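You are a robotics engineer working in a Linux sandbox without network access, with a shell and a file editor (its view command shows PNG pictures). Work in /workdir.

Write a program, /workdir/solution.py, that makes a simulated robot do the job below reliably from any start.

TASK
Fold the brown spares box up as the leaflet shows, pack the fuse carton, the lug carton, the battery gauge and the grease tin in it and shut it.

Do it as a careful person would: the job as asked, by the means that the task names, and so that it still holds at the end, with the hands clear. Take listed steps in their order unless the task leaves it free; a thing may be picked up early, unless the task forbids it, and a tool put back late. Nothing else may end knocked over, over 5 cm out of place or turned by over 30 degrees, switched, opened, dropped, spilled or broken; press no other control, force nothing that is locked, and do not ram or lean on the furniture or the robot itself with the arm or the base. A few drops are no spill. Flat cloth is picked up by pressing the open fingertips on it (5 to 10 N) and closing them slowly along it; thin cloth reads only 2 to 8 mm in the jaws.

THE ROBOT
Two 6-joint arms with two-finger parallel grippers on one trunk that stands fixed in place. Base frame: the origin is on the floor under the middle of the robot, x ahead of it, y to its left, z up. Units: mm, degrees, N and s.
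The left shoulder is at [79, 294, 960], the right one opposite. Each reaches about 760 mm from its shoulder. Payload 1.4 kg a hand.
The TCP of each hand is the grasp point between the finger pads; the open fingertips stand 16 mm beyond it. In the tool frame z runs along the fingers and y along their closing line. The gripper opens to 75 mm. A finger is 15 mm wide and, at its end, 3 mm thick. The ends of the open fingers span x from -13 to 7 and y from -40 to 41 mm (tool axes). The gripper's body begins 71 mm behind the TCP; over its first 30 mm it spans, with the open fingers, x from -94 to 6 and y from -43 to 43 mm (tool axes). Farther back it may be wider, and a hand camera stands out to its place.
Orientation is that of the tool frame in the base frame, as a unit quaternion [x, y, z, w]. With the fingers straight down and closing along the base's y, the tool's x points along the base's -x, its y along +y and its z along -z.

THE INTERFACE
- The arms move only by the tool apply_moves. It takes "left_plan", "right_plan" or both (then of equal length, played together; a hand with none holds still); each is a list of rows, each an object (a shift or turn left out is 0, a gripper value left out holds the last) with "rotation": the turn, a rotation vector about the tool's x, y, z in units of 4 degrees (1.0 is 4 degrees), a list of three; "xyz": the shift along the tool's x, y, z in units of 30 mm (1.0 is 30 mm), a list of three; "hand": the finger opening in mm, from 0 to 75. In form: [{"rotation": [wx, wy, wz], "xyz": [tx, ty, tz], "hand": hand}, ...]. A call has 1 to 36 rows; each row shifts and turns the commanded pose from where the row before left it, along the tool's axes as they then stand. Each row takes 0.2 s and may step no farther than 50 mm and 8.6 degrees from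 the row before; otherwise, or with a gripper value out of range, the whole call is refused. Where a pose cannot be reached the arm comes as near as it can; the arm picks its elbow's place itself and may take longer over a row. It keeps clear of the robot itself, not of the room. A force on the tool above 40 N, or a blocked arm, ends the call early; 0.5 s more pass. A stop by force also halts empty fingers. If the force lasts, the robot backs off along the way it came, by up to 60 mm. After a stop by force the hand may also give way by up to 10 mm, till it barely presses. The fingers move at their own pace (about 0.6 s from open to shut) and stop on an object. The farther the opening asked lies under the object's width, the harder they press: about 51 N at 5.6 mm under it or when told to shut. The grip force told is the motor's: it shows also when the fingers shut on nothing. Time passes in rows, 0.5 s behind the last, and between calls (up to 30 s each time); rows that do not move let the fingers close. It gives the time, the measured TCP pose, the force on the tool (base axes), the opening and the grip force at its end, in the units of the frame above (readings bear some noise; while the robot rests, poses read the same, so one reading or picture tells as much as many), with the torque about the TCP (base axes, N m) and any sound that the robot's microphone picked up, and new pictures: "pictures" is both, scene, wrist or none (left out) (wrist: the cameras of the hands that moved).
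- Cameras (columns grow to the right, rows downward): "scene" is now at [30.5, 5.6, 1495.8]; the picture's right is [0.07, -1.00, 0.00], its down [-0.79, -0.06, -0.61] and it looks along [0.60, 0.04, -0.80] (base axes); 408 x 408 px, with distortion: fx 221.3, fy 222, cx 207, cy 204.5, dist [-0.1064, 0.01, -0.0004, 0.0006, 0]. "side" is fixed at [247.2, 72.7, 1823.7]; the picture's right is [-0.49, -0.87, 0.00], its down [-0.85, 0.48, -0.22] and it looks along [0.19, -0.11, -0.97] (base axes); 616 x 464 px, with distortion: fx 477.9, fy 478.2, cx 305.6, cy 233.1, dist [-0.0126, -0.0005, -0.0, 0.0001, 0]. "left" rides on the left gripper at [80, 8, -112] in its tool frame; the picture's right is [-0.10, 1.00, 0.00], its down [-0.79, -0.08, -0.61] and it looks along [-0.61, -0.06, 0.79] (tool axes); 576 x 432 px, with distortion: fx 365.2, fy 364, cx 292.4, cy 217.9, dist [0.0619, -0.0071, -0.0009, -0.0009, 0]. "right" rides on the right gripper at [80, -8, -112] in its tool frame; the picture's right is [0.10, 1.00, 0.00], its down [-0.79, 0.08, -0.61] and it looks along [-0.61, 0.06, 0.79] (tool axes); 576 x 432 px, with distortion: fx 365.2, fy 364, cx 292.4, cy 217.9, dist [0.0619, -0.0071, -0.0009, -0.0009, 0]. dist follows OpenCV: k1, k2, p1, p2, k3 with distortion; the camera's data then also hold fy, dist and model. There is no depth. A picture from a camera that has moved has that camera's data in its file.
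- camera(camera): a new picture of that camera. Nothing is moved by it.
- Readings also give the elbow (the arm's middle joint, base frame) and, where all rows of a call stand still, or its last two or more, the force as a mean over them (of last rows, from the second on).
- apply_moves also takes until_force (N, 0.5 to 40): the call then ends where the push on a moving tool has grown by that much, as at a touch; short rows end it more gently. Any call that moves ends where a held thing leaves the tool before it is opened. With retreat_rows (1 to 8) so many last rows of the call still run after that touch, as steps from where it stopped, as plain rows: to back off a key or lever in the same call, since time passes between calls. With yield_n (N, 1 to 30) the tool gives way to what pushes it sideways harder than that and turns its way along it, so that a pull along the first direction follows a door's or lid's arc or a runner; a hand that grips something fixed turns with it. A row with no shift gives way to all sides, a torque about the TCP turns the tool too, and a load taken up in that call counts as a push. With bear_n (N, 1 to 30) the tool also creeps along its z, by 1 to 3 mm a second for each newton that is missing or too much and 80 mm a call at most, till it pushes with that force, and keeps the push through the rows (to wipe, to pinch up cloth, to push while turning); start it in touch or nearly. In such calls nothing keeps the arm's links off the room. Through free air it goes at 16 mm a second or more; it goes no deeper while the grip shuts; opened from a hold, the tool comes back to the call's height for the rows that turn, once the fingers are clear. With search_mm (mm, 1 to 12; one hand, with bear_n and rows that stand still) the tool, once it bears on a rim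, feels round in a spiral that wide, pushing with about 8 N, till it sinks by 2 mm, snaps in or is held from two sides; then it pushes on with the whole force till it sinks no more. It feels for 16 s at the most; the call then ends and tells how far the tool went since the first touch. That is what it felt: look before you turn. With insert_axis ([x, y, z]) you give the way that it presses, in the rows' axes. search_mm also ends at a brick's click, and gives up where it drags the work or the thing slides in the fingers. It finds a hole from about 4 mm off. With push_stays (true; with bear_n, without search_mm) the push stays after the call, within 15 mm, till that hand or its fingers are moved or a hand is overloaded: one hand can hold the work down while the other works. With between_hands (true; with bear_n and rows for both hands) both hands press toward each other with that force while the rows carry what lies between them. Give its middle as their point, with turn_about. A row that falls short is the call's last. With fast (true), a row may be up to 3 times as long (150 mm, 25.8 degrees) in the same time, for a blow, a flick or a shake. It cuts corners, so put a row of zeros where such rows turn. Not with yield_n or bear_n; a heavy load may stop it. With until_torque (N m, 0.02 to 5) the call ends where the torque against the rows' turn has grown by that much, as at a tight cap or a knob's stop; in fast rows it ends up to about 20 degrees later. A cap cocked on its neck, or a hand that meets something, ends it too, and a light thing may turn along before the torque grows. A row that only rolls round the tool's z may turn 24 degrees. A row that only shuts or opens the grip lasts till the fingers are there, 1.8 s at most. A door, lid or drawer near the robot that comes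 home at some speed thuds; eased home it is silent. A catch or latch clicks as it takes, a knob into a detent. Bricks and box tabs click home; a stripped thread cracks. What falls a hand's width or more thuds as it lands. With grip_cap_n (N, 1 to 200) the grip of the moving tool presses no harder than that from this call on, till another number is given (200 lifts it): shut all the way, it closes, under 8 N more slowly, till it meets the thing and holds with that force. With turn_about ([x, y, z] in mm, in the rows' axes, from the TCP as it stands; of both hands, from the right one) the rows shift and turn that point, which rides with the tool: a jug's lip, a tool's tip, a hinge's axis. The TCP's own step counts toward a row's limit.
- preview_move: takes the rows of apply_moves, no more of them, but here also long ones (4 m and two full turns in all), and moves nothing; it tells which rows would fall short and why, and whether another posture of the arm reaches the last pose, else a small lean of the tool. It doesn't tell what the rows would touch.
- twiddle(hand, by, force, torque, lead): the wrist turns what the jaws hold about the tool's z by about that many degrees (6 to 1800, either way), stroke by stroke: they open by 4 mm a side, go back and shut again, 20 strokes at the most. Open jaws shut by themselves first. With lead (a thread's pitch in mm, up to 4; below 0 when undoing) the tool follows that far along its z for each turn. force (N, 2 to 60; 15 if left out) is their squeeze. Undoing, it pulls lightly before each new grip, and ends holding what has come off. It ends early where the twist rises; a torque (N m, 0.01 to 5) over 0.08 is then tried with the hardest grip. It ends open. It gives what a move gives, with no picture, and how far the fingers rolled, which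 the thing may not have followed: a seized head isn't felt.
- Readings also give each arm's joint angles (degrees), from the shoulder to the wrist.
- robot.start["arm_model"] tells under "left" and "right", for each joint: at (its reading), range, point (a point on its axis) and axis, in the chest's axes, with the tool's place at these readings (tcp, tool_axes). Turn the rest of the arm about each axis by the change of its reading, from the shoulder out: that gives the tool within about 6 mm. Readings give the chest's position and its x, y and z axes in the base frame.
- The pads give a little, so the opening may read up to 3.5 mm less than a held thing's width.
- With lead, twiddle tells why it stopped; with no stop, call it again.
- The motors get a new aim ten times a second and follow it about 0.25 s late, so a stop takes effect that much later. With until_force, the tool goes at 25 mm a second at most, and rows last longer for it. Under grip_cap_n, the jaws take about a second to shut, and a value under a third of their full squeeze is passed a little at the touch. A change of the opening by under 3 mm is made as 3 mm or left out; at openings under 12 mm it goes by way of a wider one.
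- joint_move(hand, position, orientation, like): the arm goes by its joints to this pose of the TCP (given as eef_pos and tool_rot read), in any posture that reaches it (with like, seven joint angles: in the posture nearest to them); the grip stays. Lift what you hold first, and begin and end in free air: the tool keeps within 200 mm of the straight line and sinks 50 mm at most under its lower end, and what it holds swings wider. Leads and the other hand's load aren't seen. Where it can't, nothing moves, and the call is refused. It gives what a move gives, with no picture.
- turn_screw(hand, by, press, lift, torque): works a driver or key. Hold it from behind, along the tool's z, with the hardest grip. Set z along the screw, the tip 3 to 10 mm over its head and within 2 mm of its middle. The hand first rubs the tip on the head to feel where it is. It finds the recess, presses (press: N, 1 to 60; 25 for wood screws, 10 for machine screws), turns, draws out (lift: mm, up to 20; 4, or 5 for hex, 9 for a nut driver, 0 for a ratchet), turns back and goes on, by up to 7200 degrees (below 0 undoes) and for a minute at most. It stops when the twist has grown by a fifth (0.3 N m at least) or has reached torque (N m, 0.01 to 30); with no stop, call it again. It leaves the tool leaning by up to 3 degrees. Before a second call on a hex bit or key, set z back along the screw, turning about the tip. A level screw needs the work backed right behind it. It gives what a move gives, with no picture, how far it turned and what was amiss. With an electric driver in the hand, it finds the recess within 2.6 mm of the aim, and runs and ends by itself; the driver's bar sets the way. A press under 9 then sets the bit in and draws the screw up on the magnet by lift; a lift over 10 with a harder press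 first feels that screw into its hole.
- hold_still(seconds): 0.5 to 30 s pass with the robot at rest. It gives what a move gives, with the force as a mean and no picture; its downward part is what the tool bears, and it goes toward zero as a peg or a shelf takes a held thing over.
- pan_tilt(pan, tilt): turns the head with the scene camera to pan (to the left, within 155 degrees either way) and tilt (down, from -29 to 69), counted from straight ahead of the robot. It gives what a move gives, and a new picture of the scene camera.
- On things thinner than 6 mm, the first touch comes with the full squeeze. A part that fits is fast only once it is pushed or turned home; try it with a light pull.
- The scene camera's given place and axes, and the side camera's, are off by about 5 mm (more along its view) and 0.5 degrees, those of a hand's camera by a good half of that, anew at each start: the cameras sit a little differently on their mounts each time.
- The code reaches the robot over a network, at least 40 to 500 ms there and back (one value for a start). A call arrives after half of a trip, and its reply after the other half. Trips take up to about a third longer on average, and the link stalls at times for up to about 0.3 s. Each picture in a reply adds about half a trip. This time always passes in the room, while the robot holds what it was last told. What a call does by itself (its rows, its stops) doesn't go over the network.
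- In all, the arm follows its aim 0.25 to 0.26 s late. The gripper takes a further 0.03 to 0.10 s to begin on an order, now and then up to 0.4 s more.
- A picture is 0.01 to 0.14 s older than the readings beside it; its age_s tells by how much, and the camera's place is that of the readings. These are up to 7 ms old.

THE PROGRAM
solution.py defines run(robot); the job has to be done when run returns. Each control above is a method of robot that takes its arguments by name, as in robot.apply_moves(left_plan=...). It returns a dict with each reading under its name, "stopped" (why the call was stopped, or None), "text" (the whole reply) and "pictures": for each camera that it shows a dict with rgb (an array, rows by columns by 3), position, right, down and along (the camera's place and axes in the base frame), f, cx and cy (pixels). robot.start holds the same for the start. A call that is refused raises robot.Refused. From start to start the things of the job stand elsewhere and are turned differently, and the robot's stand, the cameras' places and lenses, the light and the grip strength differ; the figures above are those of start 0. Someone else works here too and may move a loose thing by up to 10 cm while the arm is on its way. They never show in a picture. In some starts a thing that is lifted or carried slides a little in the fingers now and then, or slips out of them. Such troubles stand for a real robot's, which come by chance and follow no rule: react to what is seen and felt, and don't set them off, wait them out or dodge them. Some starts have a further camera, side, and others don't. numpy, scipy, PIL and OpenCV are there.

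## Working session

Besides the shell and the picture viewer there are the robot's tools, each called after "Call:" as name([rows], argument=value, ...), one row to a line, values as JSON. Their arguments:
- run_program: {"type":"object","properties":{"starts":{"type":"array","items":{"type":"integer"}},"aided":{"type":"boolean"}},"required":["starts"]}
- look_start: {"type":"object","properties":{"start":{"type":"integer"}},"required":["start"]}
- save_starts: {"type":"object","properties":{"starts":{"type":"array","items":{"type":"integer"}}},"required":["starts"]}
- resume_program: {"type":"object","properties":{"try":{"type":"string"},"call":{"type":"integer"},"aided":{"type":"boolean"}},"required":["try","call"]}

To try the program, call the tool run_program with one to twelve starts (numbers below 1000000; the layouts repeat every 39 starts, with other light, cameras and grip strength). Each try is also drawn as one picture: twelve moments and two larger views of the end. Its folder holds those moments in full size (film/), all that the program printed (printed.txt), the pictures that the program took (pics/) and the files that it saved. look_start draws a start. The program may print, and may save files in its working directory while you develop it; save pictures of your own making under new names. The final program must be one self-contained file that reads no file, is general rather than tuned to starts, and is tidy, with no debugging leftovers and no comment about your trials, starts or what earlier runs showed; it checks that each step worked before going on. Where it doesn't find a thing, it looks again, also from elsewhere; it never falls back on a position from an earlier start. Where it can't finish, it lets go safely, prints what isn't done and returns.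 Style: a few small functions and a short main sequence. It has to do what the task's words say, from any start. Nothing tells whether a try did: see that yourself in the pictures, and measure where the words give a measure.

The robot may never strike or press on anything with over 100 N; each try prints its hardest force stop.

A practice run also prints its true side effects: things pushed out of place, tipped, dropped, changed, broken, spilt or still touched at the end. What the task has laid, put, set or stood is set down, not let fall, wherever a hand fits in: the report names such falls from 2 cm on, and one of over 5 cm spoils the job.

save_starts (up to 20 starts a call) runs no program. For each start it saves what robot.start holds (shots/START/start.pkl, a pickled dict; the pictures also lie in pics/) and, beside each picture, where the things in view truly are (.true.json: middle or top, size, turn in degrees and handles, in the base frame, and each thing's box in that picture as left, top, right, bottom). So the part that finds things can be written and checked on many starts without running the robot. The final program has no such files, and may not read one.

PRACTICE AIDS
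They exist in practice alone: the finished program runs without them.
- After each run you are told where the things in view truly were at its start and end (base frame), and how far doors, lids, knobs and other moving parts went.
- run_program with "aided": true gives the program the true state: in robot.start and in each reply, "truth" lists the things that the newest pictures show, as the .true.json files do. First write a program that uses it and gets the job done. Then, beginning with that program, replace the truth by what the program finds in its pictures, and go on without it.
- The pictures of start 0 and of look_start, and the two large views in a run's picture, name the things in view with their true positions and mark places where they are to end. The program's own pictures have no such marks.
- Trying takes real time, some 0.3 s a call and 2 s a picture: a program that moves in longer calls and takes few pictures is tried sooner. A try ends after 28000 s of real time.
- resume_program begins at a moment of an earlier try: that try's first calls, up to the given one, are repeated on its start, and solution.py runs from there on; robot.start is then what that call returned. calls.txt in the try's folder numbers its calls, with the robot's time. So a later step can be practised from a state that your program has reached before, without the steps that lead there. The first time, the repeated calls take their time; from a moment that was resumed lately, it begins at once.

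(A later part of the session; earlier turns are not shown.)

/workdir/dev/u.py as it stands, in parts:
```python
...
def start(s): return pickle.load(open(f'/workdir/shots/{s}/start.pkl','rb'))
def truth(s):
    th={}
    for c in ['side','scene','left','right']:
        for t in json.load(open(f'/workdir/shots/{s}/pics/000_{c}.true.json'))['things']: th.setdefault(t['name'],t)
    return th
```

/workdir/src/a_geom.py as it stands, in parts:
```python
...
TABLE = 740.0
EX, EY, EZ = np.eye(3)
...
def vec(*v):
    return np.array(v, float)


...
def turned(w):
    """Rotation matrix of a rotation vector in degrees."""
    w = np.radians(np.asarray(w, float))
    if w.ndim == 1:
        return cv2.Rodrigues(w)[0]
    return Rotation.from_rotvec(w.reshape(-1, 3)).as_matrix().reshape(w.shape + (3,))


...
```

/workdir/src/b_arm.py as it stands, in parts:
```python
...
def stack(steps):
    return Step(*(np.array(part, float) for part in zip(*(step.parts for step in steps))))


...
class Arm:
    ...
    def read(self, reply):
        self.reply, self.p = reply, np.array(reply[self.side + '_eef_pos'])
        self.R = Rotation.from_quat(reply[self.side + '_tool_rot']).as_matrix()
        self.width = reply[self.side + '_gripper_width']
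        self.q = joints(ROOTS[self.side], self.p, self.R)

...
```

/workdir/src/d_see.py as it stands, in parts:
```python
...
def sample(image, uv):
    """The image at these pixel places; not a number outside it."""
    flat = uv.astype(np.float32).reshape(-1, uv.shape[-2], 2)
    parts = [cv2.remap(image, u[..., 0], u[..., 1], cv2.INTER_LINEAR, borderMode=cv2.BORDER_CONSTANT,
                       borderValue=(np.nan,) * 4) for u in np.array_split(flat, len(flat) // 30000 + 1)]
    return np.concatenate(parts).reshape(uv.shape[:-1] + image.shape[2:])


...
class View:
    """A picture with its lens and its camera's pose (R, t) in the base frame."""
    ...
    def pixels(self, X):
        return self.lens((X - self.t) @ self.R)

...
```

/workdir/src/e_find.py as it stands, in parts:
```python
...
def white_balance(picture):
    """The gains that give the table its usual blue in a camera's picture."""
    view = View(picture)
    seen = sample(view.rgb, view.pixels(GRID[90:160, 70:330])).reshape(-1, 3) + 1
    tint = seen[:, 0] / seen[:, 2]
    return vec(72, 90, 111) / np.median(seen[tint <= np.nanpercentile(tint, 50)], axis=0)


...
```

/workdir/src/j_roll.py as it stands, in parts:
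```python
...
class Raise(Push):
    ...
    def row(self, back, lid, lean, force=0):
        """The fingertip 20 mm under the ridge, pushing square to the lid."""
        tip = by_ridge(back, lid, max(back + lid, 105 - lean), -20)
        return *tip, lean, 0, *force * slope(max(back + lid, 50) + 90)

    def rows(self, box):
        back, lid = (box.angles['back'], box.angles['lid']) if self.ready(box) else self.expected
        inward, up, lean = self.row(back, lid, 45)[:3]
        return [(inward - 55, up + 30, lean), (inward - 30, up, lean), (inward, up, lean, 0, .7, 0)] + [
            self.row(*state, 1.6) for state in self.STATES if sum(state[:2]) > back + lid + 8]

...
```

```bash
cd /workdir && cat src/g_move.py src/h_cal.py src/i_fold.py
```

```text
# ---------------------------------------------------------------- moving the arms and the box

def route(world, arm, goal):
    """Steps through free air to a goal."""
    other, start, end = world.other(arm), arm.angles(arm.step), arm.angles(goal)
    others = np.vstack([other.balls(other.step), other.aimed_balls(other.step)])
    count = int(abs((end - start) * vec(1, 1, 1, .5, .5, .4)).max() / 4) + 3
    s, rng, best = np.linspace(0, 1, count)[:, None], np.random.default_rng(0), (-99, None)
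    for tries, spread in ((1, 0), (30, .6), (40, 1.2), (60, 2.2)):
        bends = spread * rng.normal(size=(2, tries, 1, 6)) * vec(8, 8, 8, 12, 12, 25)
        q = start + s * (end - start) + sind(180 * s) * (bends[0] + spread * vec(0, -8, -4, 10, 0, 0))
        q += sind(360 * s) * bends[1] / 2
        openings = np.tile(arm.step.opening + s[:, 0] * (goal.opening - arm.step.opening), (tries, 1))
        steps = Step(*chain(arm.root, q)[:2], openings, 0 * q[..., :3], 0 * q[..., :3])
        balls = arm.balls(steps)
        room = least(arm_room(world, arm, steps, HAND), gap(balls, others) - 20, world.box.gap(balls) - 5,
                     (balls[..., 2] - balls[..., 3]).min(-1) - TABLE - 20)
        spare = room.min(1) - min(12, room[0, 0] - 2, room[0, -1] - 2)
        if spare.max() > best[0]:
            best = spare.max(), steps[spare.argmax()]
        if best[0] >= 0:
            break
    if best[0] < -10:
        raise Trouble('there is no free way for the %s arm' % arm.side)
    return [best[1][i] for i in range(1, count)]


def travel(world, arm, goal):
    arm.go(*route(world, arm, goal), pace=32)


def park(world, *arms):
    """Bring arms out of the way, and the robot's aim for them back in step with ours."""
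    for arm in arms:
        if norm(arm.step.p - arm.home.p) > 10:
            travel(world, arm, arm.home)
        if abs(arm.q - arm.wish).max() > 2:
            arm.read(arm.robot.joint_move(hand=arm.side, position=arm.sent[0].tolist(),
                                          orientation=Rotation.from_matrix(arm.sent[1]).as_quat().tolist()))


def press_down(world, arm, step):
    """Bring a shut hand down on the card."""
    travel(world, arm, step.but(60 * EZ))
    arm.go(step.but(6 * EZ), pace=15)
    arm.go(step.but(), step, pace=4)


def lift_off(arm):
    arm.go(arm.step.but(), arm.step.but(60 * EZ), pace=10)
# ---------------------------------------------------------------- calibration on the flat blank

def viewpoints(world, arm, count, tries=5000):
    """Varied poses from which the hand's camera sees much of the blank's outline."""
    rng, box, P = np.random.default_rng(0), world.box, world.box.edges()[0][::2]
    R = turned(turned(rng.uniform(0, 360, (tries, 1)) * EZ)[..., 0] * rng.uniform(0, 42, (tries, 1))) @ DOWN
    R = R @ turned(rng.uniform(0, 360, (tries, 1)) * EZ)
    p = box.t + rng.uniform((-170, -210, 80), (170, 330, 160), (tries, 3)) @ box.R.T
    steps = Step(p, R, np.full(tries, 75.), 0 * p, 0 * p)
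    steps = steps[arm_room(world, arm, steps) > 22]
    Y = (P - (steps.p + steps.R @ arm.camera[1])[:, None]) @ steps.R @ arm.camera[0]
    seen = (abs(Y[..., 0]) < .72 * Y[..., 2]) & (abs(Y[..., 1] + .3 * Y[..., 2]) < .25 * Y[..., 2]) & (Y[..., 2] < 380)
    balls, other = arm.balls(steps, HAND_OUTLINE), world.other(arm)
    free = ((balls[..., 2] - balls[..., 3]).min(-1) > TABLE + 55) & (gap(balls, other.balls(other.step)) > 70)
    found = [k for k in np.nonzero(free & (seen.sum(1) > 35))[0] if np.linalg.eigvalsh(np.cov(P[seen[k], :2].T))[0] > 400]
    if len(found) < count:
        raise Trouble('the blank is out of reach')
    steps, merit = steps[found], seen[found].sum(1) / 5
    q = arm.angles(steps) * vec(2, 2, 2, 1, 1, .6)
    far, chosen = norm(q[:, None] - q), [merit.argmax()]
    while len(chosen) < count:
        chosen.append(np.argmax(far[chosen].min(0) + merit))
    order = [chosen.pop(0)]
    while chosen:
        order.append(chosen.pop(np.argmin(far[order[-1], chosen])))
    return [steps[k] for k in order]


def sighting(view, box, rough):
    """A view's true pose, found from the flat blank, with its weight matrix; None if too little fits."""
    view.place()
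    if rough:
        rough_match(view, box)
    count, H = fine_match(view, box)
    spread = np.linalg.inv(H) + np.diag(np.repeat((.6, .15), 3) ** 2)
    return (view, view.R, view.t, np.linalg.cholesky(np.linalg.inv(spread)).T) if count > 50 else None


def adjust(arm, sightings, tips=None):
    """Fit an arm's joint offsets, give, camera mount and root to the sightings; gives the median misfit."""
    spread = np.r_[.7, 1, 1, 3, 3, 3, 0, .03, .05, .1, .1, 0, 3, 3, 3, .4, .4, .4, 12, 8, 5]

    def misfit(x):
        arm.offset, flex, arm.mount, shift = np.split(x * spread, (6, 12, 18))
        arm.flex, arm.root, r = FLEX + flex, ROOTS[arm.side] + shift, [x]
        for view, R, t, W in sightings:
            Q, p = view.modelled()
            r.append(W @ np.r_[p - t, turn_of(Q @ R.T)])
        if tips is not None:
            r.append((sightings[0][0].tip_pixels() - tips).ravel() / 1.2)
        return np.concatenate(r)
    x = least_squares(misfit, np.zeros(len(spread)), loss='soft_l1', f_scale=2, max_nfev=15).x
    return np.median(abs(misfit(x)[len(x):])) if sightings else np.inf


def calibrate(world, arm):
    """Learn where an arm truly is from its camera's views of the flat blank."""
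    box, views, sightings, lags = world.box, [], [], []
    for step in viewpoints(world, arm, 12):
        travel(world, arm, step)
        views.append(HandView(arm))
        lags.append(arm.q - arm.wish + arm.droop)
        arm.droop = np.mean(lags, axis=0)
        sightings += filter(None, [sighting(views[-1], box, rough=True)])
        adjust(arm, sightings)
        arm.step = Step(*chain(arm.root, arm.aim + arm.joint_error(arm.aim, 0, 0))[:2], 75)
    park(world, arm)
    for rough in (True, False):
        sightings = list(filter(None, (sighting(view, box, rough) for view in views)))
        misfit = adjust(arm, sightings, fingertips(views) if sightings else None)
    return sightings, misfit
# ---------------------------------------------------------------- the folds

def crease_line(box, name, along):
    """A point of a panel's crease, the crease's axis, and the way out from it over the flat blank."""
    parent, hinge, axis, _, _ = PANELS[name]
    return box.at(*(hinge + along * axis), parent), box.way(*axis, parent), box.way(*cross(EZ, axis), parent)


def astride(out, outer, tilt, roll):
    """Fingers down and closing along out, with this finger outermost; tilted along the crease and rolled about it."""
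    return turned(roll * cross(out, EZ)) @ turned(-tilt * out) @ frame(-EZ, outer * cross(EZ, out))


class Pinch(Task):
    """Start a flat panel's fold: one fingertip presses beside the crease, the other's pad rolls the edge up."""

    def __init__(self, name, width, goal, after=(), roll=45, inset=8, shift=24):
        self.name, self.width, self.goal, self.after, self.roll, self.inset = name, width, goal, after, roll, inset
        self.ways = [(.1 * abs(along), (along, outer)) for along in (0, shift, -shift) for outer in (1, -1)]
        self.touches = [n for n in PANELS if name in lineage(n)] + lineage(name)

    def __str__(self):
        return 'lifting the ' + title(self.name)

    def done(self, box):
        return box.angles[self.name] >= self.goal

    def step(self, box, way, roll, opening, inset, lift=0, inner=0, outer=0, moment=0):
        along, finger = way
        point, axis, out = crease_line(box, self.name, along)
        tip = point - inset * out + (HALF + lift) * EZ
        step = with_tip(tip, astride(out, finger, 0, roll), opening, -finger)
        return step.pushing(-inner * EZ, tip, moment * axis).pushing(-outer * EZ, step.tip(finger))

    def hover(self, box, way):
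        return self.step(box, way, -3, 75, 14, 60)

    def path(self, box, way):
        return [self.hover(box, way), self.step(box, way, -4, self.width + 12, self.inset, 0, 15, 3),
                self.step(box, way, self.roll, self.width, 0, 0, 16, 0, .25)]

    def footing(self, way):
        point, _, out = crease_line(Box(0, 0, 0), self.name, way[0])
        return [(point + d * out)[:2] for d in (-20, self.width + 10)]

    def do(self, world, arm, way, _):
        travel(world, arm, self.hover(world.box, way))
        for _ in range(5):
            if self.done(world.look(arm, self.name)):
                return
            self.pinch(arm, world.box, way)
        world.look(arm, self.name)

    def pinch(self, arm, box, way):
        point, axis, out = crease_line(box, self.name, way[0])
        span = self.width * cosd(box.angles[self.name]) - HALF
        opening, d = span + self.inset + 5, self.inset
        level = -np.degrees(np.arcsin(3 / opening))

        def at(*args):
            return self.step(box, way, *args)

        def inset():
            return np.clip((point - arm.pose().tip(-way[1])) @ out, -5, 20)
        arm.go(at(level, opening, d, 30), at(level, opening, d, 8), pace=15)
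        d += self.inset - inset()
        arm.go(at(level, opening, d, 5), at(level, opening, d), at(level, opening, d, 0, 8, 7), pace=4)
        level += turn_of(arm.pose().R @ arm.step.R.T) @ axis
        d, lift = inset(), (arm.pose().tip(-way[1]) - arm.step.tip(-way[1]))[2]
        arm.go(at(level, opening, d, lift, 15, 3), pace=4)
        arm.grip = 13
        arm.go(*[at(level, span + d, d, lift, 15, 3)] * 3, pace=3)
        d = inset()
        arm.go(at(level + 2, arm.width, d, lift, 16, 0, .12), at(self.roll, arm.width, d, lift, 16, 0, .25), pace=30)
        d = inset()
        arm.go(at(self.roll / 2, arm.width, d, lift, 8), pace=25)
        arm.grip = 0
        arm.go(at(self.roll / 2, opening + 4, d, lift, 2), at(10, opening + 4, d, 20), pace=8)
        arm.go(self.hover(box, way), pace=20)


class Twist(Task):
    """Take a panel by its faces and fold it far past square, since the card springs back."""

    def __init__(self, name, goal=0, after=()):
        self.name, self.goal, self.after = name, goal, after
        self.touches = [n for n in PANELS if name in lineage(n)]

    def __str__(self):
        return 'folding the ' + title(self.name)

    def done(self, box):
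        return box.angles[self.name] >= self.goal

    def step(self, box, way, angle, opening, back=0):
        tip, lean, finger = way
        box, z = box.bent({self.name: angle}), turned(lean * EZ) @ cross(PANELS[self.name][2], EZ)
        R = frame(box.way(*z, self.name), finger * box.way(*cross(EZ, z), self.name))
        return with_tip(box.at(*tip, HALF, self.name) - back * R[:, 2], R, opening)


class Handle(Twist):
    """A raised panel that hinges on one lying on the table; pushing down on the crease keeps that one there."""

    def __init__(self, name, goal=0, after=()):
        super().__init__(name, goal, after)
        _, hinge, axis, outline, _ = PANELS[name]
        self.out = cross(EZ, axis)
        depth = max(19, ((outline - hinge) @ self.out).max() - 27)
        self.ways = [(.1 * abs(lean) + .05 * abs(along), ((hinge + along * axis + depth * self.out)[:2], lean, finger))
                     for along in (0, 30, -30) for lean in (0, 15, -15, 30, -30, 45, -45) for finger in (1, -1)]

    def loaded(self, box, way, angle, moment=0, down=8):
        point, axis, _ = crease_line(box, self.name, 0)
        step = self.step(box, way, angle, 3)
        return step.pushing(-down * EZ, point + axis * ((step.tip() - point) @ axis), moment * axis)

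    def path(self, box, way):
        return [self.step(box, way, 82, 55, 45), self.step(box, way, 82, 55), self.loaded(box, way, 87, 0, 3)]

    def footing(self, way):
        return [way[0] - 20 * self.out[:2]]

    def take(self, world, arm, way):
        travel(world, arm, self.step(world.box, way, 82, 55, 45))
        box = world.look(arm, self.name)
        arm.go(*Handle.path(self, box, way)[:2])
        arm.grip = 200
        arm.go(self.loaded(box, way, 87, 0, 3), pace=6)
        arm.wait()
        return box

    def leave(self, world, arm, way, box):
        arm.grip, world.box = 0, box
        arm.go(self.step(box, way, 89, 55))
        arm.go(self.step(box, way, 85, 55, 45))
        world.look(arm, self.name)


class Wall(Handle):
    def __init__(self, name, goal, after, turns):
        super().__init__(name, goal, after)
        self.turns = turns

    def path(self, box, way):
        return super().path(box, way)[::2] + [self.loaded(box, way, *turn) for turn in (self.turns[0], self.turns[-1])]

    def footing(self, way):
        return [way[0] - d * self.out[:2] for d in (10, 140)]

    def do(self, world, arm, way, _):
        box = self.take(world, arm, way)
        arm.go(*(self.loaded(box, way, *turn) for turn in self.turns), pace=8)
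        world.robot.hold_still(seconds=20)
        arm.go(self.loaded(box, way, 120, 0, 5), self.loaded(box, way, 90, 0, 3))
        self.leave(world, arm, way, box)


def best_handle(world, path):
    """The handle, arm and way that take the box farthest along a path, and the part of the path."""
    found = [(0, 0)]
    for handle in map(Handle, world.box.handles()):
        rooms, costs = way_rooms(world, handle, path)
        rooms = np.minimum.accumulate(rooms)
        count = (rooms >= ENOUGH).sum(0)
        score = count + (np.where(rooms >= ENOUGH, rooms, 30).min(0) - costs) / 40
        i, k = np.unravel_index(score.argmax(), score.shape)
        found.append((score[i, k], count[i, k], handle, world.arms[i], handle.ways[k][1]))
    _, count, *grip = max(found, key=lambda option: option[0])
    return (*grip, path[:count]) if count > 2 else None


def best_tow(world, shift):
    """The arm and its step to pull the box along with one fingertip."""
    found = []
    for arm in world.arms:
        steps, room, cost = presses(world, arm, world.box, [(x, 45) for x in (0, 30, -30)], 7)
        room = least(room, *(arm_room(world, arm, steps.but(shift + up * EZ)) for up in (0, 60)))
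        found += [(room[k] - cost[k], arm, steps[k]) for k in np.argsort(cost - room)[:1] if room[k] > ENOUGH]
    if not found:
        raise Trouble('the hands find no grip to slide the box with')
    return max(found, key=lambda option: option[0])[1:]


def tow(world, place):
    shift = (place - world.box.place) * (1, 1, 0)
    arm, step = best_tow(world, shift)
    press_down(world, arm, step)
    arm.go(*(step.but(part * shift).pushing(step.force + 3.3 * unit(shift)) for part in (.1, 1)), pace=8)
    lift_off(arm)
    world.box = world.box.moved(*place[:2], world.box.yaw)
    park(world, arm)


def slide(world, place):
    """Slide the box toward a place, by a raised panel if there is one; it may get only part of the way."""
    grip = best_handle(world, slide_paths(world, place[None], 31)[0])
    if not grip:
        return tow(world, place)
    handle, arm, way, path = grip
    box = handle.take(world, arm, way)
    boxes = [box.moved(*p) for p in path + np.linspace(vec(*box.place) - path[0], 0, len(path))]
    arm.go(*(handle.loaded(b, way, 89, 0, 1).pushing(.8 * unit(b.t - a.t)) for a, b in zip(boxes, boxes[1:])), pace=18)
    handle.leave(world, arm, way, boxes[-1])
    park(world, arm)


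class Ear(Twist):
    """An ear of a standing side, taken from above while the other hand holds the box down."""
    hold = 12

    def __init__(self, name, goal, after):
        super().__init__(name, goal, after)
        self.s, self.f = name[1], PANELS[name][2][0]
        self.ways = [(.1 * abs(lean - 10) + 4 * (finger < 0),
                      (vec(138 - 16 * cosd(lean), 112 - 16 * sind(lean)) * (self.s, self.f),
                       self.s * self.f * (lean - 90), self.s * self.f * finger))
                     for finger, leans in ((1, (-15, 0, 15, 30, 45)), (-1, (15, 25, 35, 45))) for lean in leans]

    def path(self, box, way):
        if not self.ready(box):
            box = box.bent({('side', self.s): 88, self.name: -30})
        rest = box.angles[self.name]
        return [self.step(box, way, *at) for at in ((rest, 30, 40), (rest, 30), (.7 * rest + 46, 3),
                                                    (.3 * rest + 107, 3), (153, 3), (85, 20, 40))]

    def holds(self, way):
        return [(x, y) for y in (-self.f * 45, 110, 170, -100, 240) for x in (-60 * self.s, 0, 60 * self.s)]

    def do(self, world, arm, way, hold):
        press_down(world, world.other(arm), hold)
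        travel(world, arm, self.path(world.box, way)[0])
        box = world.look(arm, self.name)
        rest, (point, axis, _) = box.angles[self.name], crease_line(box, self.name, 0)
        lever = (point - hold.tip()) * (1, 1, 0)

        def turning(angle, moment):
            force = 1000 * moment * axis[2] * cross(lever, EZ) / (lever @ lever)
            return self.step(box, way, angle, 3).pushing(force, point, moment * axis)
        arm.go(*self.path(box, way)[:2])
        arm.grip = 200
        arm.go(turning(rest, 0))
        arm.wait()
        arm.go(*(turning(angle, .08) for angle in np.linspace(rest, 153, 14)[1:]), turning(153, .25), pace=10)
        world.robot.hold_still(seconds=10)
        arm.go(*(turning(angle, 0) for angle in (136, 119, 102, 85)))
        arm.grip = 0
        arm.go(self.step(box, way, 85, 20))
        arm.go(self.step(box, way, 85, 20, 40))
        world.look(arm, self.name)
        lift_off(world.other(arm))
```

```bash
cd /workdir && cat src/j_roll.py src/k_items.py src/m_work.py
```

```text
class Push(Task):
    """Push panels up and over with one fingertip, while the other hand holds the base down.

    A row is the fingertip's place (inward from the base's crease, up), the hand's outward lean, its opening,
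    and its force (inward, up)."""
    ways = [(.15 * abs(tilt) + .1 * abs(x), (x, outer, tilt))
            for x in (0, 25, -25) for outer in (1, -1) for tilt in (0, 15, -15)]

    def step(self, box, way, inward, up, lean, opening=0, push=0, rise=0):
        x, outer, tilt = way
        out, tip = box.way(0, self.end), box.at(x, self.end * (76.5 - inward), up)
        return with_tip(tip, astride(out, outer, tilt, -lean), opening, -outer).pushing(rise * EZ - push * out, tip)


class Roll(Push):
    """The front wall goes up, and its top and the inner wall over the ears, till the tabs click home."""
    hold, end = 15, -1
    touches = 'base', 'front', 'top', 'inner', ('front ear', 1), ('front ear', -1)
    RISE = [(-97, 23, 25, 0, 1.8, 1.5), (-77, 47, 25, 0, 3.5, 1.4), (-52, 64, 25, 0, 3.8, .2), (-25, 75, 20, 20, 3.8, -1.1),
            (1, 77, 15, 40, 3.2, -2.2), (23, 72, 12, 48, 2.4, -3.6), (39, 61, 10, 52, 1.2, -5.6), (42, 47, 8, 52, .3, -6.4),
            (38, 35, 4, 46, .6, -6.5), (33, 27, -2, 46, 1.4, -6.3)]

    def __init__(self, after):
        self.after, self.clicked = after, False

    def __str__(self):
        return 'rolling the front wall over'

    def done(self, box):
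        return box.angles['front'] > 80 and box.angles['top'] + box.angles['inner'] > 165

    def path(self, box, way):
        rows = [(-120, 50, 25), (-120, 4, 25)] + self.RISE[1::2] + [(10, 17, -22, 18, 3, -12), (12, 75, 0, 35)]
        return [self.step(box, way, *row) for row in rows]

    def footing(self, way):
        return [(way[0], y) for y in (-200, 0, 70)]

    def holds(self, way):
        return [(x, y) for y in (45, 62, 25) for x in (0, 50, -50)]

    def do(self, world, arm, way, hold):
        press_down(world, world.other(arm), hold)
        travel(world, arm, self.path(world.box, way)[0])
        box = world.look(arm, 'top')

        def go(*rows, pace=6):
            arm.go(*(self.step(box, way, *row) for row in rows), pace=pace)
            return 'click' in arm.reply['text']
        _, edge, height = (box.at(0, -178, HALF, 'inner') - box.t) @ box.R
        go((edge + 57, max(4, height - 11) + 6, 25), pace=15)
        go((edge + 57, max(4, height - 11), 25), (edge + 74, max(4, height - 11), 25, 0, 1), *self.RISE)
        for _ in range(3):
            arm.grip = 50
            go(*[(10, 17, -10, 15, 4, -4)] * 5, pace=4)
            clicked = go((10, 17, -10, 15, 3, -12), (10, 17, -22, 18, 3, -12), pace=4)
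            for arm.grip in (25, 14):
                clicked |= go(*[(10, 17, -22, 18, 3, -12)] * 3)
            if clicked:
                break
            go((10, 17, -10, 15, 4, -2))
        arm.grip = 0
        go((12, 17, -20, 35))
        go((12, 75, 0, 35), pace=12)
        world.look(arm, 'front', 'top', 'inner')
        lift_off(world.other(arm))


class Lift(Handle):
    """Raise the lid off the table by its flap."""
    hold = 10

    def __init__(self, after):
        super().__init__('flap', 0, after)
        self.touches = ['flap']

    def __str__(self):
        return 'raising the lid'

    def done(self, box):
        return box.angles['back'] + box.angles['lid'] > 14

    def raised(self, box, way, angle, force=1.5):
        box = box.bent({'back': .85 * angle, 'lid': .15 * angle})
        return self.step(box, way, 60, 3).pushing(force * box.way(0, 0, 1, 'lid'))

    def path(self, box, way):
        return super().path(box, way)[::2] + [self.raised(box, way, angle) for angle in (35, 66)]

    def holds(self, way):
        return [(x, y) for y in (30, 0, 55) for x in (0, 45, -45)]

    def do(self, world, arm, way, hold):
        press_down(world, world.other(arm), hold)
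        box = self.take(world, arm, way)
        arm.go(*(self.raised(box, way, angle) for angle in np.linspace(6, 66, 11)), pace=10)
        arm.go(*(self.raised(box, way, angle, 0) for angle in (54, 42, 30)))
        arm.grip = 0
        arm.go(arm.step.but(opening=55))
        arm.go(arm.step.but(-45 * arm.step.R[:, 2]))
        world.look(arm, 'back', 'lid')
        lift_off(world.other(arm))


def slope(angle):
    """A direction (inward, up), counted from straight out behind the box."""
    return vec(-cosd(angle), sind(angle))


def by_ridge(back, lid, angle, along):
    """A fingertip's place (inward, up) against a face that leaves the ridge of lid and flap at this angle."""
    return vec(0, HALF) + 48.1 * slope(back) + 143 * slope(back + lid) + along * slope(angle) - 3 * slope(angle + 90)


class Raise(Push):
    """Push the lid on till the back wall stands."""
    hold, end, expected = 10, 1, (20, 0)
    touches = 'back', 'lid', 'flap'
    STATES = (32, 8, 45), (50, 12, 40), (70, 14, 32), (86, 16, 25), (90, 26, 25)

    def __init__(self, after):
        self.after = after

    def __str__(self):
        return 'raising the back wall'

    def done(self, box):
        return box.angles['back'] > 32

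    def row(self, back, lid, lean, force=0):
        """The fingertip 20 mm under the ridge, pushing square to the lid."""
        tip = by_ridge(back, lid, max(back + lid, 105 - lean), -20)
        return *tip, lean, 0, *force * slope(max(back + lid, 50) + 90)

    def rows(self, box):
        back, lid = (box.angles['back'], box.angles['lid']) if self.ready(box) else self.expected
        inward, up, lean = self.row(back, lid, 45)[:3]
        return [(inward - 55, up + 30, lean), (inward - 30, up, lean), (inward, up, lean, 0, .7, 0)] + [
            self.row(*state, 1.6) for state in self.STATES if sum(state[:2]) > back + lid + 8]

    def path(self, box, way):
        return [self.step(box, way, *row) for row in self.rows(box)]

    def swept(self, box):
        return box.bent({'back': 90, 'lid': 35})

    def holds(self, way):
        return [(x, y) for y in (0, -20, 20) for x in (0, 40, -40)]

    def push(self, world, arm, way, hold):
        press_down(world, world.other(arm), hold)
        travel(world, arm, self.path(world.box, way)[0])
        box = world.look(arm, 'back', 'lid', 'flap')
        arm.go(*Raise.path(self, box, way), pace=8)
        return box

    def do(self, world, arm, way, hold):
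        box = self.push(world, arm, way, hold)
        arm.go(*(self.step(box, way, *self.row(*state)) for state in self.STATES[3:0:-1]))
        arm.go(arm.step.but(box.way(0, 45, 15)))
        world.look(arm, 'back', 'lid')
        lift_off(world.other(arm))


class Shut(Raise):
    """Bring the lid down with one finger on it and one on its flap, which that finger tucks in."""
    touches = 'back', 'lid', 'flap', 'top', 'inner', 'front', ('wing', 1), ('wing', -1)
    expected, held = (45, 8), -4
    DOWN = [(90, 27, 60, 20, 14, 1.2, 1), (90, 30, 66, 20, 14, .3, 3.5), (90, 45, 68, 22, 18, 0, 2.7),
            (88, 62, 72, 26, 34, -.7, 3), (86, 72, 78, 29, 48, -1.5, 3.3), (86, 78, 85, 29, 62, -2, 4)]

    def __str__(self):
        return 'shutting the lid'

    def done(self, box):
        return box.angles['back'] + box.angles['lid'] > 172

    def astride(self, back, lid, flap, ahead, behind, push, down):
        front, rear = by_ridge(back, lid, back + lid + flap, ahead), by_ridge(back, lid, back + lid, -behind)
        return *front, np.degrees(np.arctan2(*(front - rear)[::-1])), norm(front - rear) - 3, push, -down

    def path(self, box, way):
        return super().path(box, way) + [self.step(box, way, *self.astride(*state)) for state in self.DOWN]

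    def holds(self, way):
        return [(0, y) for y in (0, -20, 20)]


def fold_tasks():
    turns = (120, .15), (135, .2), (148, .3), (155, 1)
    lifts = [Pinch(('side', s), 48, 45) for s in (1, -1)]
    sides = [Wall(lift.name, 84, [lift], turns) for lift in lifts]
    ears = [Ear((name, s), 76, sides) for name in ('front ear', 'back ear') for s in (1, -1)]
    top = Pinch('top', 53.3, 12, ears[:2], 32, 11)
    front = Roll(ears[:2] + [top])
    starts = [Pinch(name, 39.2, 45, [front], shift=15) for name in ('flap', ('wing', 1), ('wing', -1))]
    tucks = [Wall(start.name, 82, [start], turns) for start in starts]
    lift = Lift(ears + tucks)
    return lifts + sides + ears + [top, front] + starts + tucks + [lift, Raise([lift])]
# ---------------------------------------------------------------- the items
# name: length, width, height; its place in the box (x, y); the side that the fingers close along (0 length, 1 width)

ITEMS = {'fuse carton': ((70, 45, 18), (-43, -19), 1), 'lug carton': ((65, 48, 20), (43, -21), 1),
         'battery gauge': ((58, 42, 20), (-41, 46), 0), 'grease tin': ((50, 50, 19), (43, 44), 1)}


def likeness(view, name):
    """From -1 to 1: how much each pixel has an item's colour."""
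    red, green, blue = np.moveaxis(view.rgb / (view.rgb.sum(2, keepdims=True) + 30), 2, 0)
    like = {'fuse carton': (red - green - .24) / .08, 'lug carton': (green - np.maximum(red, blue) - .015) / .04,
            'grease tin': (green - blue - .17) / .05,
            'battery gauge': least((.06 - abs(view.brown)) / .03, (.1 - green + red) / .03)}[name]
    return (like + 0 * view.brown).clip(-1, 1).astype(np.float32)


class Item:
    """A thing to pack, and where it lies."""

    def __init__(self, name, x, y, yaw, floor=TABLE):
        self.name, self.floor, (self.size, self.berth, self.side) = name, floor, ITEMS[name]
        self.x, self.y, self.yaw = self.place = vec(x, y, yaw)
        self.round = self.size[0] == self.size[1]

    def rim(self):
        """Points round the item's outline, and the way out at each."""
        if self.round:
            out = turned(np.arange(0, 360, 10)[:, None] * EZ)[..., 0]
            return out * self.size[0] / 2, out
        out = np.repeat([EX, EY, -EX, -EY], 9, axis=0)
        return (out + cross(EZ, out) * np.tile(np.linspace(-.85, .85, 9), 4)[:, None]) * self.size / 2, out

    def fitted(self, view, reach, turn=90):
        """The item where its outline best fits a picture, within a reach of this place, and how well (0 to 1)."""
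        like, (rim, out), best = likeness(view, self.name), self.rim(), self.place
        pixel, turn = norm(view.t - (self.x, self.y, self.floor)) / view.f[0], 0 if self.round else turn
        for part in (1, .3, .1, .03):
            steps = np.linspace(-part, part, 13 if part == 1 else 7)
            tried = best + np.array(list(itertools.product(reach * steps, reach * steps, np.unique(turn * steps))))
            P, n = placed(tried, rim) + self.floor * EZ, placed(tried, out, True)
            P[..., 2] += self.size[2] * (dot(view.t - P, n) < 0)
            d = max(pixel, reach * part / 6, 1)
            inner, outer = (sample(like, view.pixels(P + k * d * n)) for k in (-1.3, 1.3))
            near_in, near_out = (sample(like, view.pixels(P + k * d * n)) for k in (-.5, .5))
            score = np.nan_to_num(np.minimum(inner, -outer) + .25 * (near_in - near_out)).mean(1)
            best = tried[score.argmax()]
        return Item(self.name, *best, self.floor), score.max() / 1.5

    def turns(self, side):
        """The hand's turns against the item that close the fingers along this side."""
        return np.arange(0, 360, 30) if self.round else vec(90, 270) - 90 * side


def spot_item(view, name, allowed):
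    """An item found anywhere on these cells of the table, or None."""
    like = np.nan_to_num(sample(likeness(view, name), view.pixels(GRID + 14 * EZ))).clip(0, 1)
    score = (2 * cv2.blur(like, (11, 11)) - 1.5 * cv2.blur(like, (27, 27))) * allowed
    found = []
    for _ in range(3):
        i, j = np.unravel_index(score.argmax(), score.shape)
        found.append(Item(name, *GRID[i, j, :2], 0).fitted(view, 18))
        score[max(i - 12, 0):i + 13, max(j - 12, 0):j + 13] = 0
    return max(found, key=lambda option: option[1])
# ---------------------------------------------------------------- the job

class World:
    """The robot, and what it knows of the things before it."""

    def __init__(self, robot):
        self.robot, self.arms = robot, [Arm(robot, side) for side in ROOTS]
        for arm in self.arms:
            arm.pair = self.arms
        self.gains = self.table = self.box = None
        self.items = {}

    def other(self, arm):
        return self.arms[arm is self.arms[0]]

    def item_balls(self):
        return np.array([(item.x, item.y, TABLE - 8, 46) for item in self.items.values()]).reshape(-1, 4)


def let_go(world):
    """Open the hands, lift them clear and park them."""
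    for arm in world.arms:
        if norm(arm.step.p - arm.home.p) > 10:
            arm.grip = 0
            arm.go(arm.step.but(opening=min(75, arm.width + 16 * (arm.width > 1))))
            arm.go(arm.step.but(-50 * arm.step.R[:, 2] + 20 * EZ))
    park(world, *world.arms)


def advance(world, tasks):
    """Do one of the tasks that are due, or slide the box to where one can be done."""
    for task in tasks:
        plan = task.ready(world.box) and best_plan(world, world.box, task, ENOUGH)
        if plan:
            note(world, task, plan)
            task.do(world, *plan)
            park(world, plan[0], world.other(plan[0]))
            return
    place, blocking = best_place(world, tasks)
    note(world, 'drag', (place, blocking))
    slide(world, place)
    world.survey()


def work(world, tasks):
    for _ in range(30):
        pending = [task for task in tasks if not task.done(world.box)]
        if not pending:
            return
        try:
            advance(world, pending)
        except Trouble as trouble:
            print('again:', trouble)
            let_go(world)
            world.survey()
    raise Trouble('%s did not work' % pending[0])
```

```bash
cd /workdir && cat dev/common.py dev/build.py dev/off.py dev/t14.py dev/t22.py dev/v5.py dev/o1.py dev/u.py dev/S.py
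```

```text
import pickle,os,time
np.set_printoptions(suppress=True,linewidth=200,precision=1)
SHORT={'inner wall':'iw','wall top':'wt','front wall':'fw','right front ear':'rfe','left front ear':'lfe','right back ear':'rbe','left back ear':'lbe','right side':'rs','left side':'ls','back wall':'bw','lid':'lid','lid flap':'flap','right lid wing':'rw','left lid wing':'lw'}
KEY={'iw':'inner','wt':'top','fw':'front','rfe':('front ear',1),'lfe':('front ear',-1),'rbe':('back ear',1),'lbe':('back ear',-1),'rs':('side',1),'ls':('side',-1),'bw':'back','lid':'lid','flap':'flap','rw':('wing',1),'lw':('wing',-1)}
ITEM_NAMES=('fuse carton','lug carton','battery gauge','grease tin')
def things(o):
    t=o.get('truth'); t=t if isinstance(t,list) else t['things']
    return {x['name'].replace('brown spares box','').strip():x for x in t}
LAST={}; SEEN={}
class Spot:
    def __init__(s,x,y,yaw): s.x,s.y,s.yaw=x,y,yaw
def true_box():
    T=LAST; return Box(*T['']['centre'][:2],T['']['yaw'],{KEY[v]:T[k]['now'] for k,v in SHORT.items() if k in T})
def show(world,tag='',cam=None,full=False):
    o=world.robot.camera(camera=cam or ('side' if world.side else 'scene')); T=things(o); LAST.update(T); T=LAST
    now={v:round(T[k]['now']) for k,v in SHORT.items() if k in T}
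    print('  ##',tag,*T['']['centre'][:2],T['']['yaw'],'tilt%s'%T['']['tilt'] if T['']['tilt'] else '',' '.join(f"{v}={a}" for v,a in now.items() if (a!=SEEN.get(v,0) or full and a))); SEEN.update(now)
    return true_box()
def extra(o,n=150):
    return ' | '.join(l for l in o['text'].split('\n') if not l.startswith(('time','left_','right_','chest','head','left joints','right joints','stops so far')))[:n]
def say(arm,box,tag=''):
    s=arm.pose(); print(tag,arm.side[0],'tip',(s.tip()-box.t)@box.R,'err',(s.tip()-arm.step.tip())@box.R,turn_of(s.R@arm.step.R.T)@box.R,'w %.1f'%arm.width,'g%.0f'%arm.reply[arm.side+'_gripper_force'],extra(arm.reply),end='')
def note(world,task,plan):
    if task=='drag': print('DRAG',vec(*world.box.place),'->',*plan)
    else:
        a,way,h=plan; print('DO',task,a.side,way,'' if h is None else ((h.tip()-world.box.t)@world.box.R,h.R[:,2]@world.box.R))
    print('   call',world.robot.n,'t %.0f'%max(a.reply['time'] for a in world.arms),'cpu %.0f'%time.process_time())
    if getattr(world,'auto',None): save(world)
class TrueWorld(World):
    def look(s,arm,*names):
        s.box=show(s,'look',arm.side if not s.side else None); return s.box
    def survey(s):
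        s.box=show(s,'survey','scene'); s.items={n:Spot(*LAST[n]['centre'][:2],LAST[n]['yaw']) for n in ITEM_NAMES if n in LAST}; return s.box
def go_home(world):
    for a in world.arms:
        qa,qb=a.angles(a.step),a.angles(a.home); a.path=[Step(*chain(a.root,qa+(qb-qa)*t)[:2],75) for t in np.linspace(0,1,9)[1:]]
    play({a:a.path for a in world.arms},32)
def setup(robot,fresh=False):
    w=TrueWorld(robot); w.side='side' in robot.start['pictures']; w.auto=True; go_home(w)
    pic=shoot(robot,'scene'); w.gains=white_balance(pic); w.table=Table(View(pic,w.gains)); w.survey(); print('table',w.table.edge,w.table.foot,w.table.score)
    f='/workdir/dev/cal/%s.pkl'%os.getcwd().split('start')[-1]
    for a in w.arms: a.gains=white_balance(shoot(robot,a.side))
    if fresh or not os.path.exists(f):
        for a in w.arms:
            sightings,m=calibrate(w,a); E=[]
            for v,R,t,W in sightings:
                Q,p=v.modelled(); Qm,tm=v.mounted(); tip=(TIP-tm)@Qm
                E.append(np.r_[p+Q@tip-(t+R@tip),turn_of(Q@R.T)])
            print(a.side,len(sightings),'%.2f'%m,'off',a.offset,'mount',a.mount,a.root-ROOTS[a.side],'res',np.median(np.abs(E),0)*1.5)
        pickle.dump([(a.offset,a.flex,a.mount,a.droop,a.root) for a in w.arms],open(f,'wb'))
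    for a,k in zip(w.arms,pickle.load(open(f,'rb'))): a.offset,a.flex,a.mount,a.droop,a.root=k; a.step=a.pose(); a.go(a.home)
    return w
class Counted:
    def __init__(s,r): s.r=r; s.n=0; s.bad=0; s.start=r.start; s.Refused=r.Refused
    def __getattr__(s,k):
        f=getattr(s.r,k)
        def g(**kw):
            s.n+=1; o=f(**kw)
            if o.get('stopped') or (k!='preview_move' and 'out of reach' in o.get('text','')) or 'leant' in o.get('text',''): print('   !!',s.n,extra(o,120)); s.bad+='left the tool' not in (o.get('stopped') or ''); assert s.bad<4
            return o
        return g
def save(world,name=None):
    r=world.robot; d=[{k:(v.parts if isinstance(v,Step) else v) for k,v in a.__dict__.items() if k not in('robot','path','pair')} for a in world.arms]
    for x in d: x['reply']={k:v for k,v in x['reply'].items() if k!='pictures'}
    T=world.table; os.makedirs('/workdir/dev/ck',exist_ok=True)
    pickle.dump((d,dict(LAST),r.n,T.__dict__,world.gains,world.side),open('/workdir/dev/ck/%s_%d.pkl'%(os.path.basename(os.getcwd())[:3],r.n),'wb'))
    if name: print('CHECKPOINT',name,os.path.basename(os.getcwd()),r.n)
def restore(robot,name):
    d,last,n,T,gains,side=pickle.load(open('/workdir/dev/ck/%s.pkl'%name,'rb')); LAST.update(last); robot.n=n
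    w=TrueWorld.__new__(TrueWorld); w.robot=robot; w.arms=[]; w.gains=gains; w.side=side; w.auto=True; w.table=Table.__new__(Table); w.table.__dict__.update(T)
    for x in d:
        a=Arm.__new__(Arm); a.__dict__.update(x); a.robot=robot; a.step=Step(*x['step']); a.home=Step(*x['home']); w.arms.append(a); a.pair=w.arms
    w.survey(); return w
def run(robot):
    try: trial(Counted(robot))
    except Exception:
        import traceback; traceback.print_exc(file=__import__('sys').stdout)
    print('\n'*2500)
import glob,sys
parts=[open(f).read().strip('\n') for f in sorted(glob.glob('/workdir/src/[a-y]_*.py'))]
parts+=[open(f).read().strip('\n') for f in (['/workdir/dev/common.py',sys.argv[1]] if len(sys.argv)>1 else ['/workdir/src/z_main.py'])]
open('/workdir/solution.py','w').write('\n\n\n'.join(parts)+'\n')
exec(open('/workdir/dev/S.py').read()); exec(open('/workdir/dev/common.py').read())
class Dummy:
    n=0
def offline(name):
    f=TrueWorld.survey
    def survey(s):
        s.box=true_box(); s.items={n:Spot(*LAST[n]['centre'][:2],LAST[n]['yaw']) for n in ITEM_NAMES if n in LAST}
    TrueWorld.survey=survey; return restore(Dummy(),name)
def trial(robot):
    w=setup(robot); tasks=fold_tasks()
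    def once(world,P,f=advance):
        if isinstance(P[0],Roll) and getattr(w,'rolled',0): raise SystemError
        w.rolled=isinstance(P[0],Roll) and best_plan(w,w.box,P[0],ENOUGH) is not None; f(world,P)
    globals()['advance']=once
    work(w,tasks); show(w,'end',full=True); save(w,'folded')
def trial(robot):
    w=restore(robot,'054_1701'); R=Raise([]); S=Shut([]); slide(w,vec(395,20,178)); w.survey()
    H=Lift([]); H.path=lambda b,way:Handle.path(H,b,way)+[H.loaded(b.bent({'back':25}),way,12,-.2,0)]
    arm,way,hold=best_plan(w,w.box,H,0); press_down(w,w.other(arm),hold); box=H.take(w,arm,way); up=box.bent({'back':25})
    arm.go(H.loaded(up,way,80,0,0),H.loaded(up,way,50,-.15,0),H.loaded(up,way,15,-.22,0),pace=6); show(w)
    arm.go(H.step(up,way,46,3),H.step(box,way,46,3)); arm.grip=0; arm.go(arm.step.but(opening=30)); arm.go(arm.step.but(-45*arm.step.R[:,2])); w.look(arm); lift_off(w.other(arm)); park(w,*w.arms)
    plan=best_plan(w,w.box,R,0); note(w,R,plan); R.do(w,*plan); park(w,plan[0],w.other(plan[0])); w.survey()
    plan=best_plan(w,w.box,S,0); note(w,S,plan); arm,way,hold=plan; h=w.other(arm)
    def st(tag=''):
        p=arm.pose(); t=(p.tip(-way[1])-box.at(0,76.5))@box.R*(1,-1,1); e=(arm.step.tip(-way[1])-box.at(0,76.5))@box.R*(1,-1,1); r=(p.tip(way[1])-box.at(0,76.5))@box.R*(1,-1,1)
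        print(tag,'aim',e[1:],'F',(arm.step.force@box.R*(1,-1,1))[1:],'front',t[1:],'rear',r[1:],'w%.0f'%arm.width,extra(arm.reply,60),end=''); show(w)
    box=S.push(w,arm,way,hold); st(); save(w,'pushed')
    for s in S.path(box,way)[-6:-4]: arm.go(s,pace=6); st()
    h.go(h.step.but(),pace=4); st('eased'); h.go(h.step.but(-55*h.step.R[:,2])); w.box=S.swept(box); park(w,h); st('free'); save(w,'free')
    for s in S.path(box,way)[-4:]: arm.go(s,pace=6); st()
    save(w,'over'); assert true_box().angles['lid']>50
    p=arm.pose(); tip=p.tip(way[1]); R0=arm.step.R; op=arm.step.opening
    for i in range(7):
        arm.go(with_tip(tip,R0,op-3.2*i,way[1]).pushing(box.way(0,2.5,-10),tip),pace=3); st()
        if arm.pose().tip(way[1])[2]<TABLE+58: break
    tip=arm.pose().tip(way[1]); R1=S.step(box,way,0,0,15).R
    arm.go(with_tip(tip,R1,arm.step.opening,way[1]).pushing(-10*EZ,tip),pace=5); st('rolled')
    arm.go(with_tip(tip,R1,0,way[1]).pushing(-10*EZ,tip),pace=5); arm.wait(); st('closed'); save(w,'pressed')
    for up in (0,10,60): arm.go(arm.step.but(up*EZ),pace=4); st()
    for i in range(3): robot.hold_still(seconds=20); show(w,'end',full=True)
exec(open('S.py').read()); import u,time
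class Rb:
    def __init__(s,st): s.start=st
for s in range(39):
    st=u.start(s); tr=u.truth(s); w=World(Rb(st)); pic=st['pictures']['scene']; v=View(pic,white_balance(pic))
    for a in w.arms:
        B=a.balls(a.pose()); B[-6:,3]=55; v.hide(B)
    T=Table(v); allowed=T.before_leaflet(GRID); line=[]; t0=time.time()
    for n in ITEMS:
        it,sc=spot_item(v,n,allowed); c=tr[n]['centre']; vis=np.isfinite(sample(v.brown,v.pixels(vec(*c)+np.array([[30,0,0],[-30,0,0],[0,30,0],[0,-30,0]])))).mean()
        line.append('%4d %4d %3d s%.2f %s'%(it.x-c[0],it.y-c[1],0 if it.round else wrap(2*(it.yaw-tr[n]['yaw']))/2,sc,' ' if vis==1 else 'H'))
    print('%2d'%s,' | '.join(line),'%.1f'%(time.time()-t0))
# offline dry run of the planner on the saved layouts
exec(open('S.py').read()); import u,time
exec(open('common.py').read())
class Rb:
    def __init__(s,st): s.start=st
def make(s):
    st=u.start(s); w=World(Rb(st)); pic=st['pictures']['scene']; v=View(pic,white_balance(pic))
    for a in w.arms:
        B=a.balls(a.pose()); B[-6:,3]=55; v.hide(B); a.step=a.home
    w.table=Table(v); tr=u.truth(s); tb=tr['brown spares box']; w.box=Box(*tb['centre'][:2],tb['yaw'])
    w.items={n:Spot(*tr[n]['centre'][:2],tr[n]['yaw']) for n in ITEM_NAMES if n in tr}; return w
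def effect(t,way):
    if isinstance(t,Pinch): return {t.name:t.goal+5}
    if isinstance(t,Wall):
        return {t.name:89,**({(e,t.name[1]):-30 for e in('front ear','back ear')} if t.name[0]=='side' else {})}
    if isinstance(t,Ear): return {t.name:84}
    if isinstance(t,Roll): return dict(front=90,top=90,inner=90)
    if isinstance(t,Lift): return dict(back=28)
    return t.effect
def dry(s,tasks):
    w=make(s); log=[]; t0=time.time(); rng=np.random.default_rng(s); nd=0
    try:
        for it in range(40):
            P=[t for t in tasks if not t.done(w.box)]
            if not P: break
            for t in P:
                plan=t.ready(w.box) and best_plan(w,w.box,t,ENOUGH)
                if plan:
                    log.append((type(t).__name__[0] if not(isinstance(t,Ear) and plan[1][2]*t.s*t.f<0) else 'e')+plan[0].side[0]); w.box=w.box.bent(effect(t,plan[1])); break
            else:
                place,bl=best_place(w,P); nd+=1
                g=best_handle(w,slide_paths(w,place[None],31)[0])
                if g: path=g[-1]
                else: best_tow(w,(place-w.box.place)*(1,1,0)); path=[vec(*place[:2],w.box.yaw)]*31; log.append('T')
                log.append('[%d,%d,%d%s%s]'%(*path[-1],'' if len(path)==31 else '*',' '+'+'.join(b[:3] for b in bl) if bl else ''))
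                for b in bl: del w.items[b]
                w.box=w.box.moved(*(path[-1]+rng.normal(size=3)*(3,3,1)))
    except Trouble as e: log.append('FAIL '+str(e)[:30])
    print(s,'e%d'%w.table.edge,'%.0fs'%(time.time()-t0),'nd%d'%nd,' '.join(log),flush=True)
if __name__=='__main__':
    for s in map(int,sys.argv[1:]): dry(s,fold_tasks())
import numpy as np, cv2, json, pickle
def Kd(p): return np.array([[p['f'],0,p['cx']],[0,p.get('fy',p['f']),p['cy']],[0,0,1.]]), np.array(p.get('dist',[0]*5),float)
def axes(p): return np.array([p['right'],p['down'],p['along']],float)
def rays(p,uv):
    K,d=Kd(p); n=cv2.undistortPointsIter(np.array(uv,float).reshape(-1,1,2),K,d,None,None,(3,30,1e-9)).reshape(-1,2)
    return np.c_[n,np.ones(len(n))]@axes(p)
def onz(p,uv,z):
    r=rays(p,uv); c=np.array(p['position'],float); return c+r*((z-c[2])/r[:,2])[:,None]
def proj(p,X):
    K,d=Kd(p); Y=(np.array(X,float).reshape(-1,3)-np.array(p['position']))@axes(p).T
    return cv2.projectPoints(Y,np.zeros(3),np.zeros(3),K,d)[0].reshape(-1,2)
def tri(obs):
    A=np.zeros((3,3));b=np.zeros(3)
    for p,uv in obs:
        r=rays(p,[uv])[0]; r/=np.linalg.norm(r); M=np.eye(3)-np.outer(r,r); A+=M; b+=M@np.array(p['position'])
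    return np.linalg.solve(A,b)
def load(path):
    p=json.load(open(path[:-4]+'.json')); p['rgb']=cv2.imread(path)[...,::-1].copy(); return p
def start(s): return pickle.load(open(f'/workdir/shots/{s}/start.pkl','rb'))
def truth(s):
    th={}
    for c in ['side','scene','left','right']:
        for t in json.load(open(f'/workdir/shots/{s}/pics/000_{c}.true.json'))['things']: th.setdefault(t['name'],t)
    return th
import glob as _g,sys,pickle
for _f in sorted(_g.glob('/workdir/src/[a-y]_*.py')): exec(compile(open(_f).read(),_f,'exec'))
np.set_printoptions(suppress=True,linewidth=200,precision=1)
```

```bash
cd /workdir/dev && cat > v6.py <<'E'
exec(open('S.py').read()); import u,time
tiles=[];rows={n:[] for n in list(ITEMS)+['table','card']}
for s in range(39):
    st=u.start(s); tr=u.truth(s); pic=st['pictures']['scene']; v=View(pic,white_balance(pic)); row=[]
    for n in ITEMS:
        c=vec(*tr[n]['centre']); c[2]=TABLE+19; R=turned(tr[n]['yaw']*EZ)
        g=np.stack([*np.meshgrid(np.arange(-55,55,2.),np.arange(-55,55,2.)),np.zeros((55,55))],-1)@R.T+c
        im=np.nan_to_num(sample(v.rgb,v.pixels(g))); row.append(im)
        p=im[20:35,20:35].reshape(-1,3); rows[n].append(np.median(p,0))
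    tiles.append(np.hstack(row))
tiles.append(0*tiles[0])
m=np.hstack([np.vstack(tiles[i:i+10]) for i in range(0,40,10)]); cv2.imwrite('/tmp/m.png',cv2.resize((m*1.3).clip(0,255).astype(np.uint8)[...,::-1],None,fx=1.5,fy=1.5))
for n in ITEMS:
    a=np.array(rows[n]); print(n,np.percentile(a,[10,50,90],axis=0).astype(int).tolist())
E
python3 v6.py
```

```text
fuse carton [[57, 46, 44], [170, 87, 82], [193, 108, 103]]
lug carton [[33, 31, 29], [106, 130, 104], [138, 159, 142]]
battery gauge [[55, 52, 50], [79, 81, 72], [100, 101, 89]]
grease tin [[123, 94, 35], [144, 117, 47], [170, 141, 78]]
```

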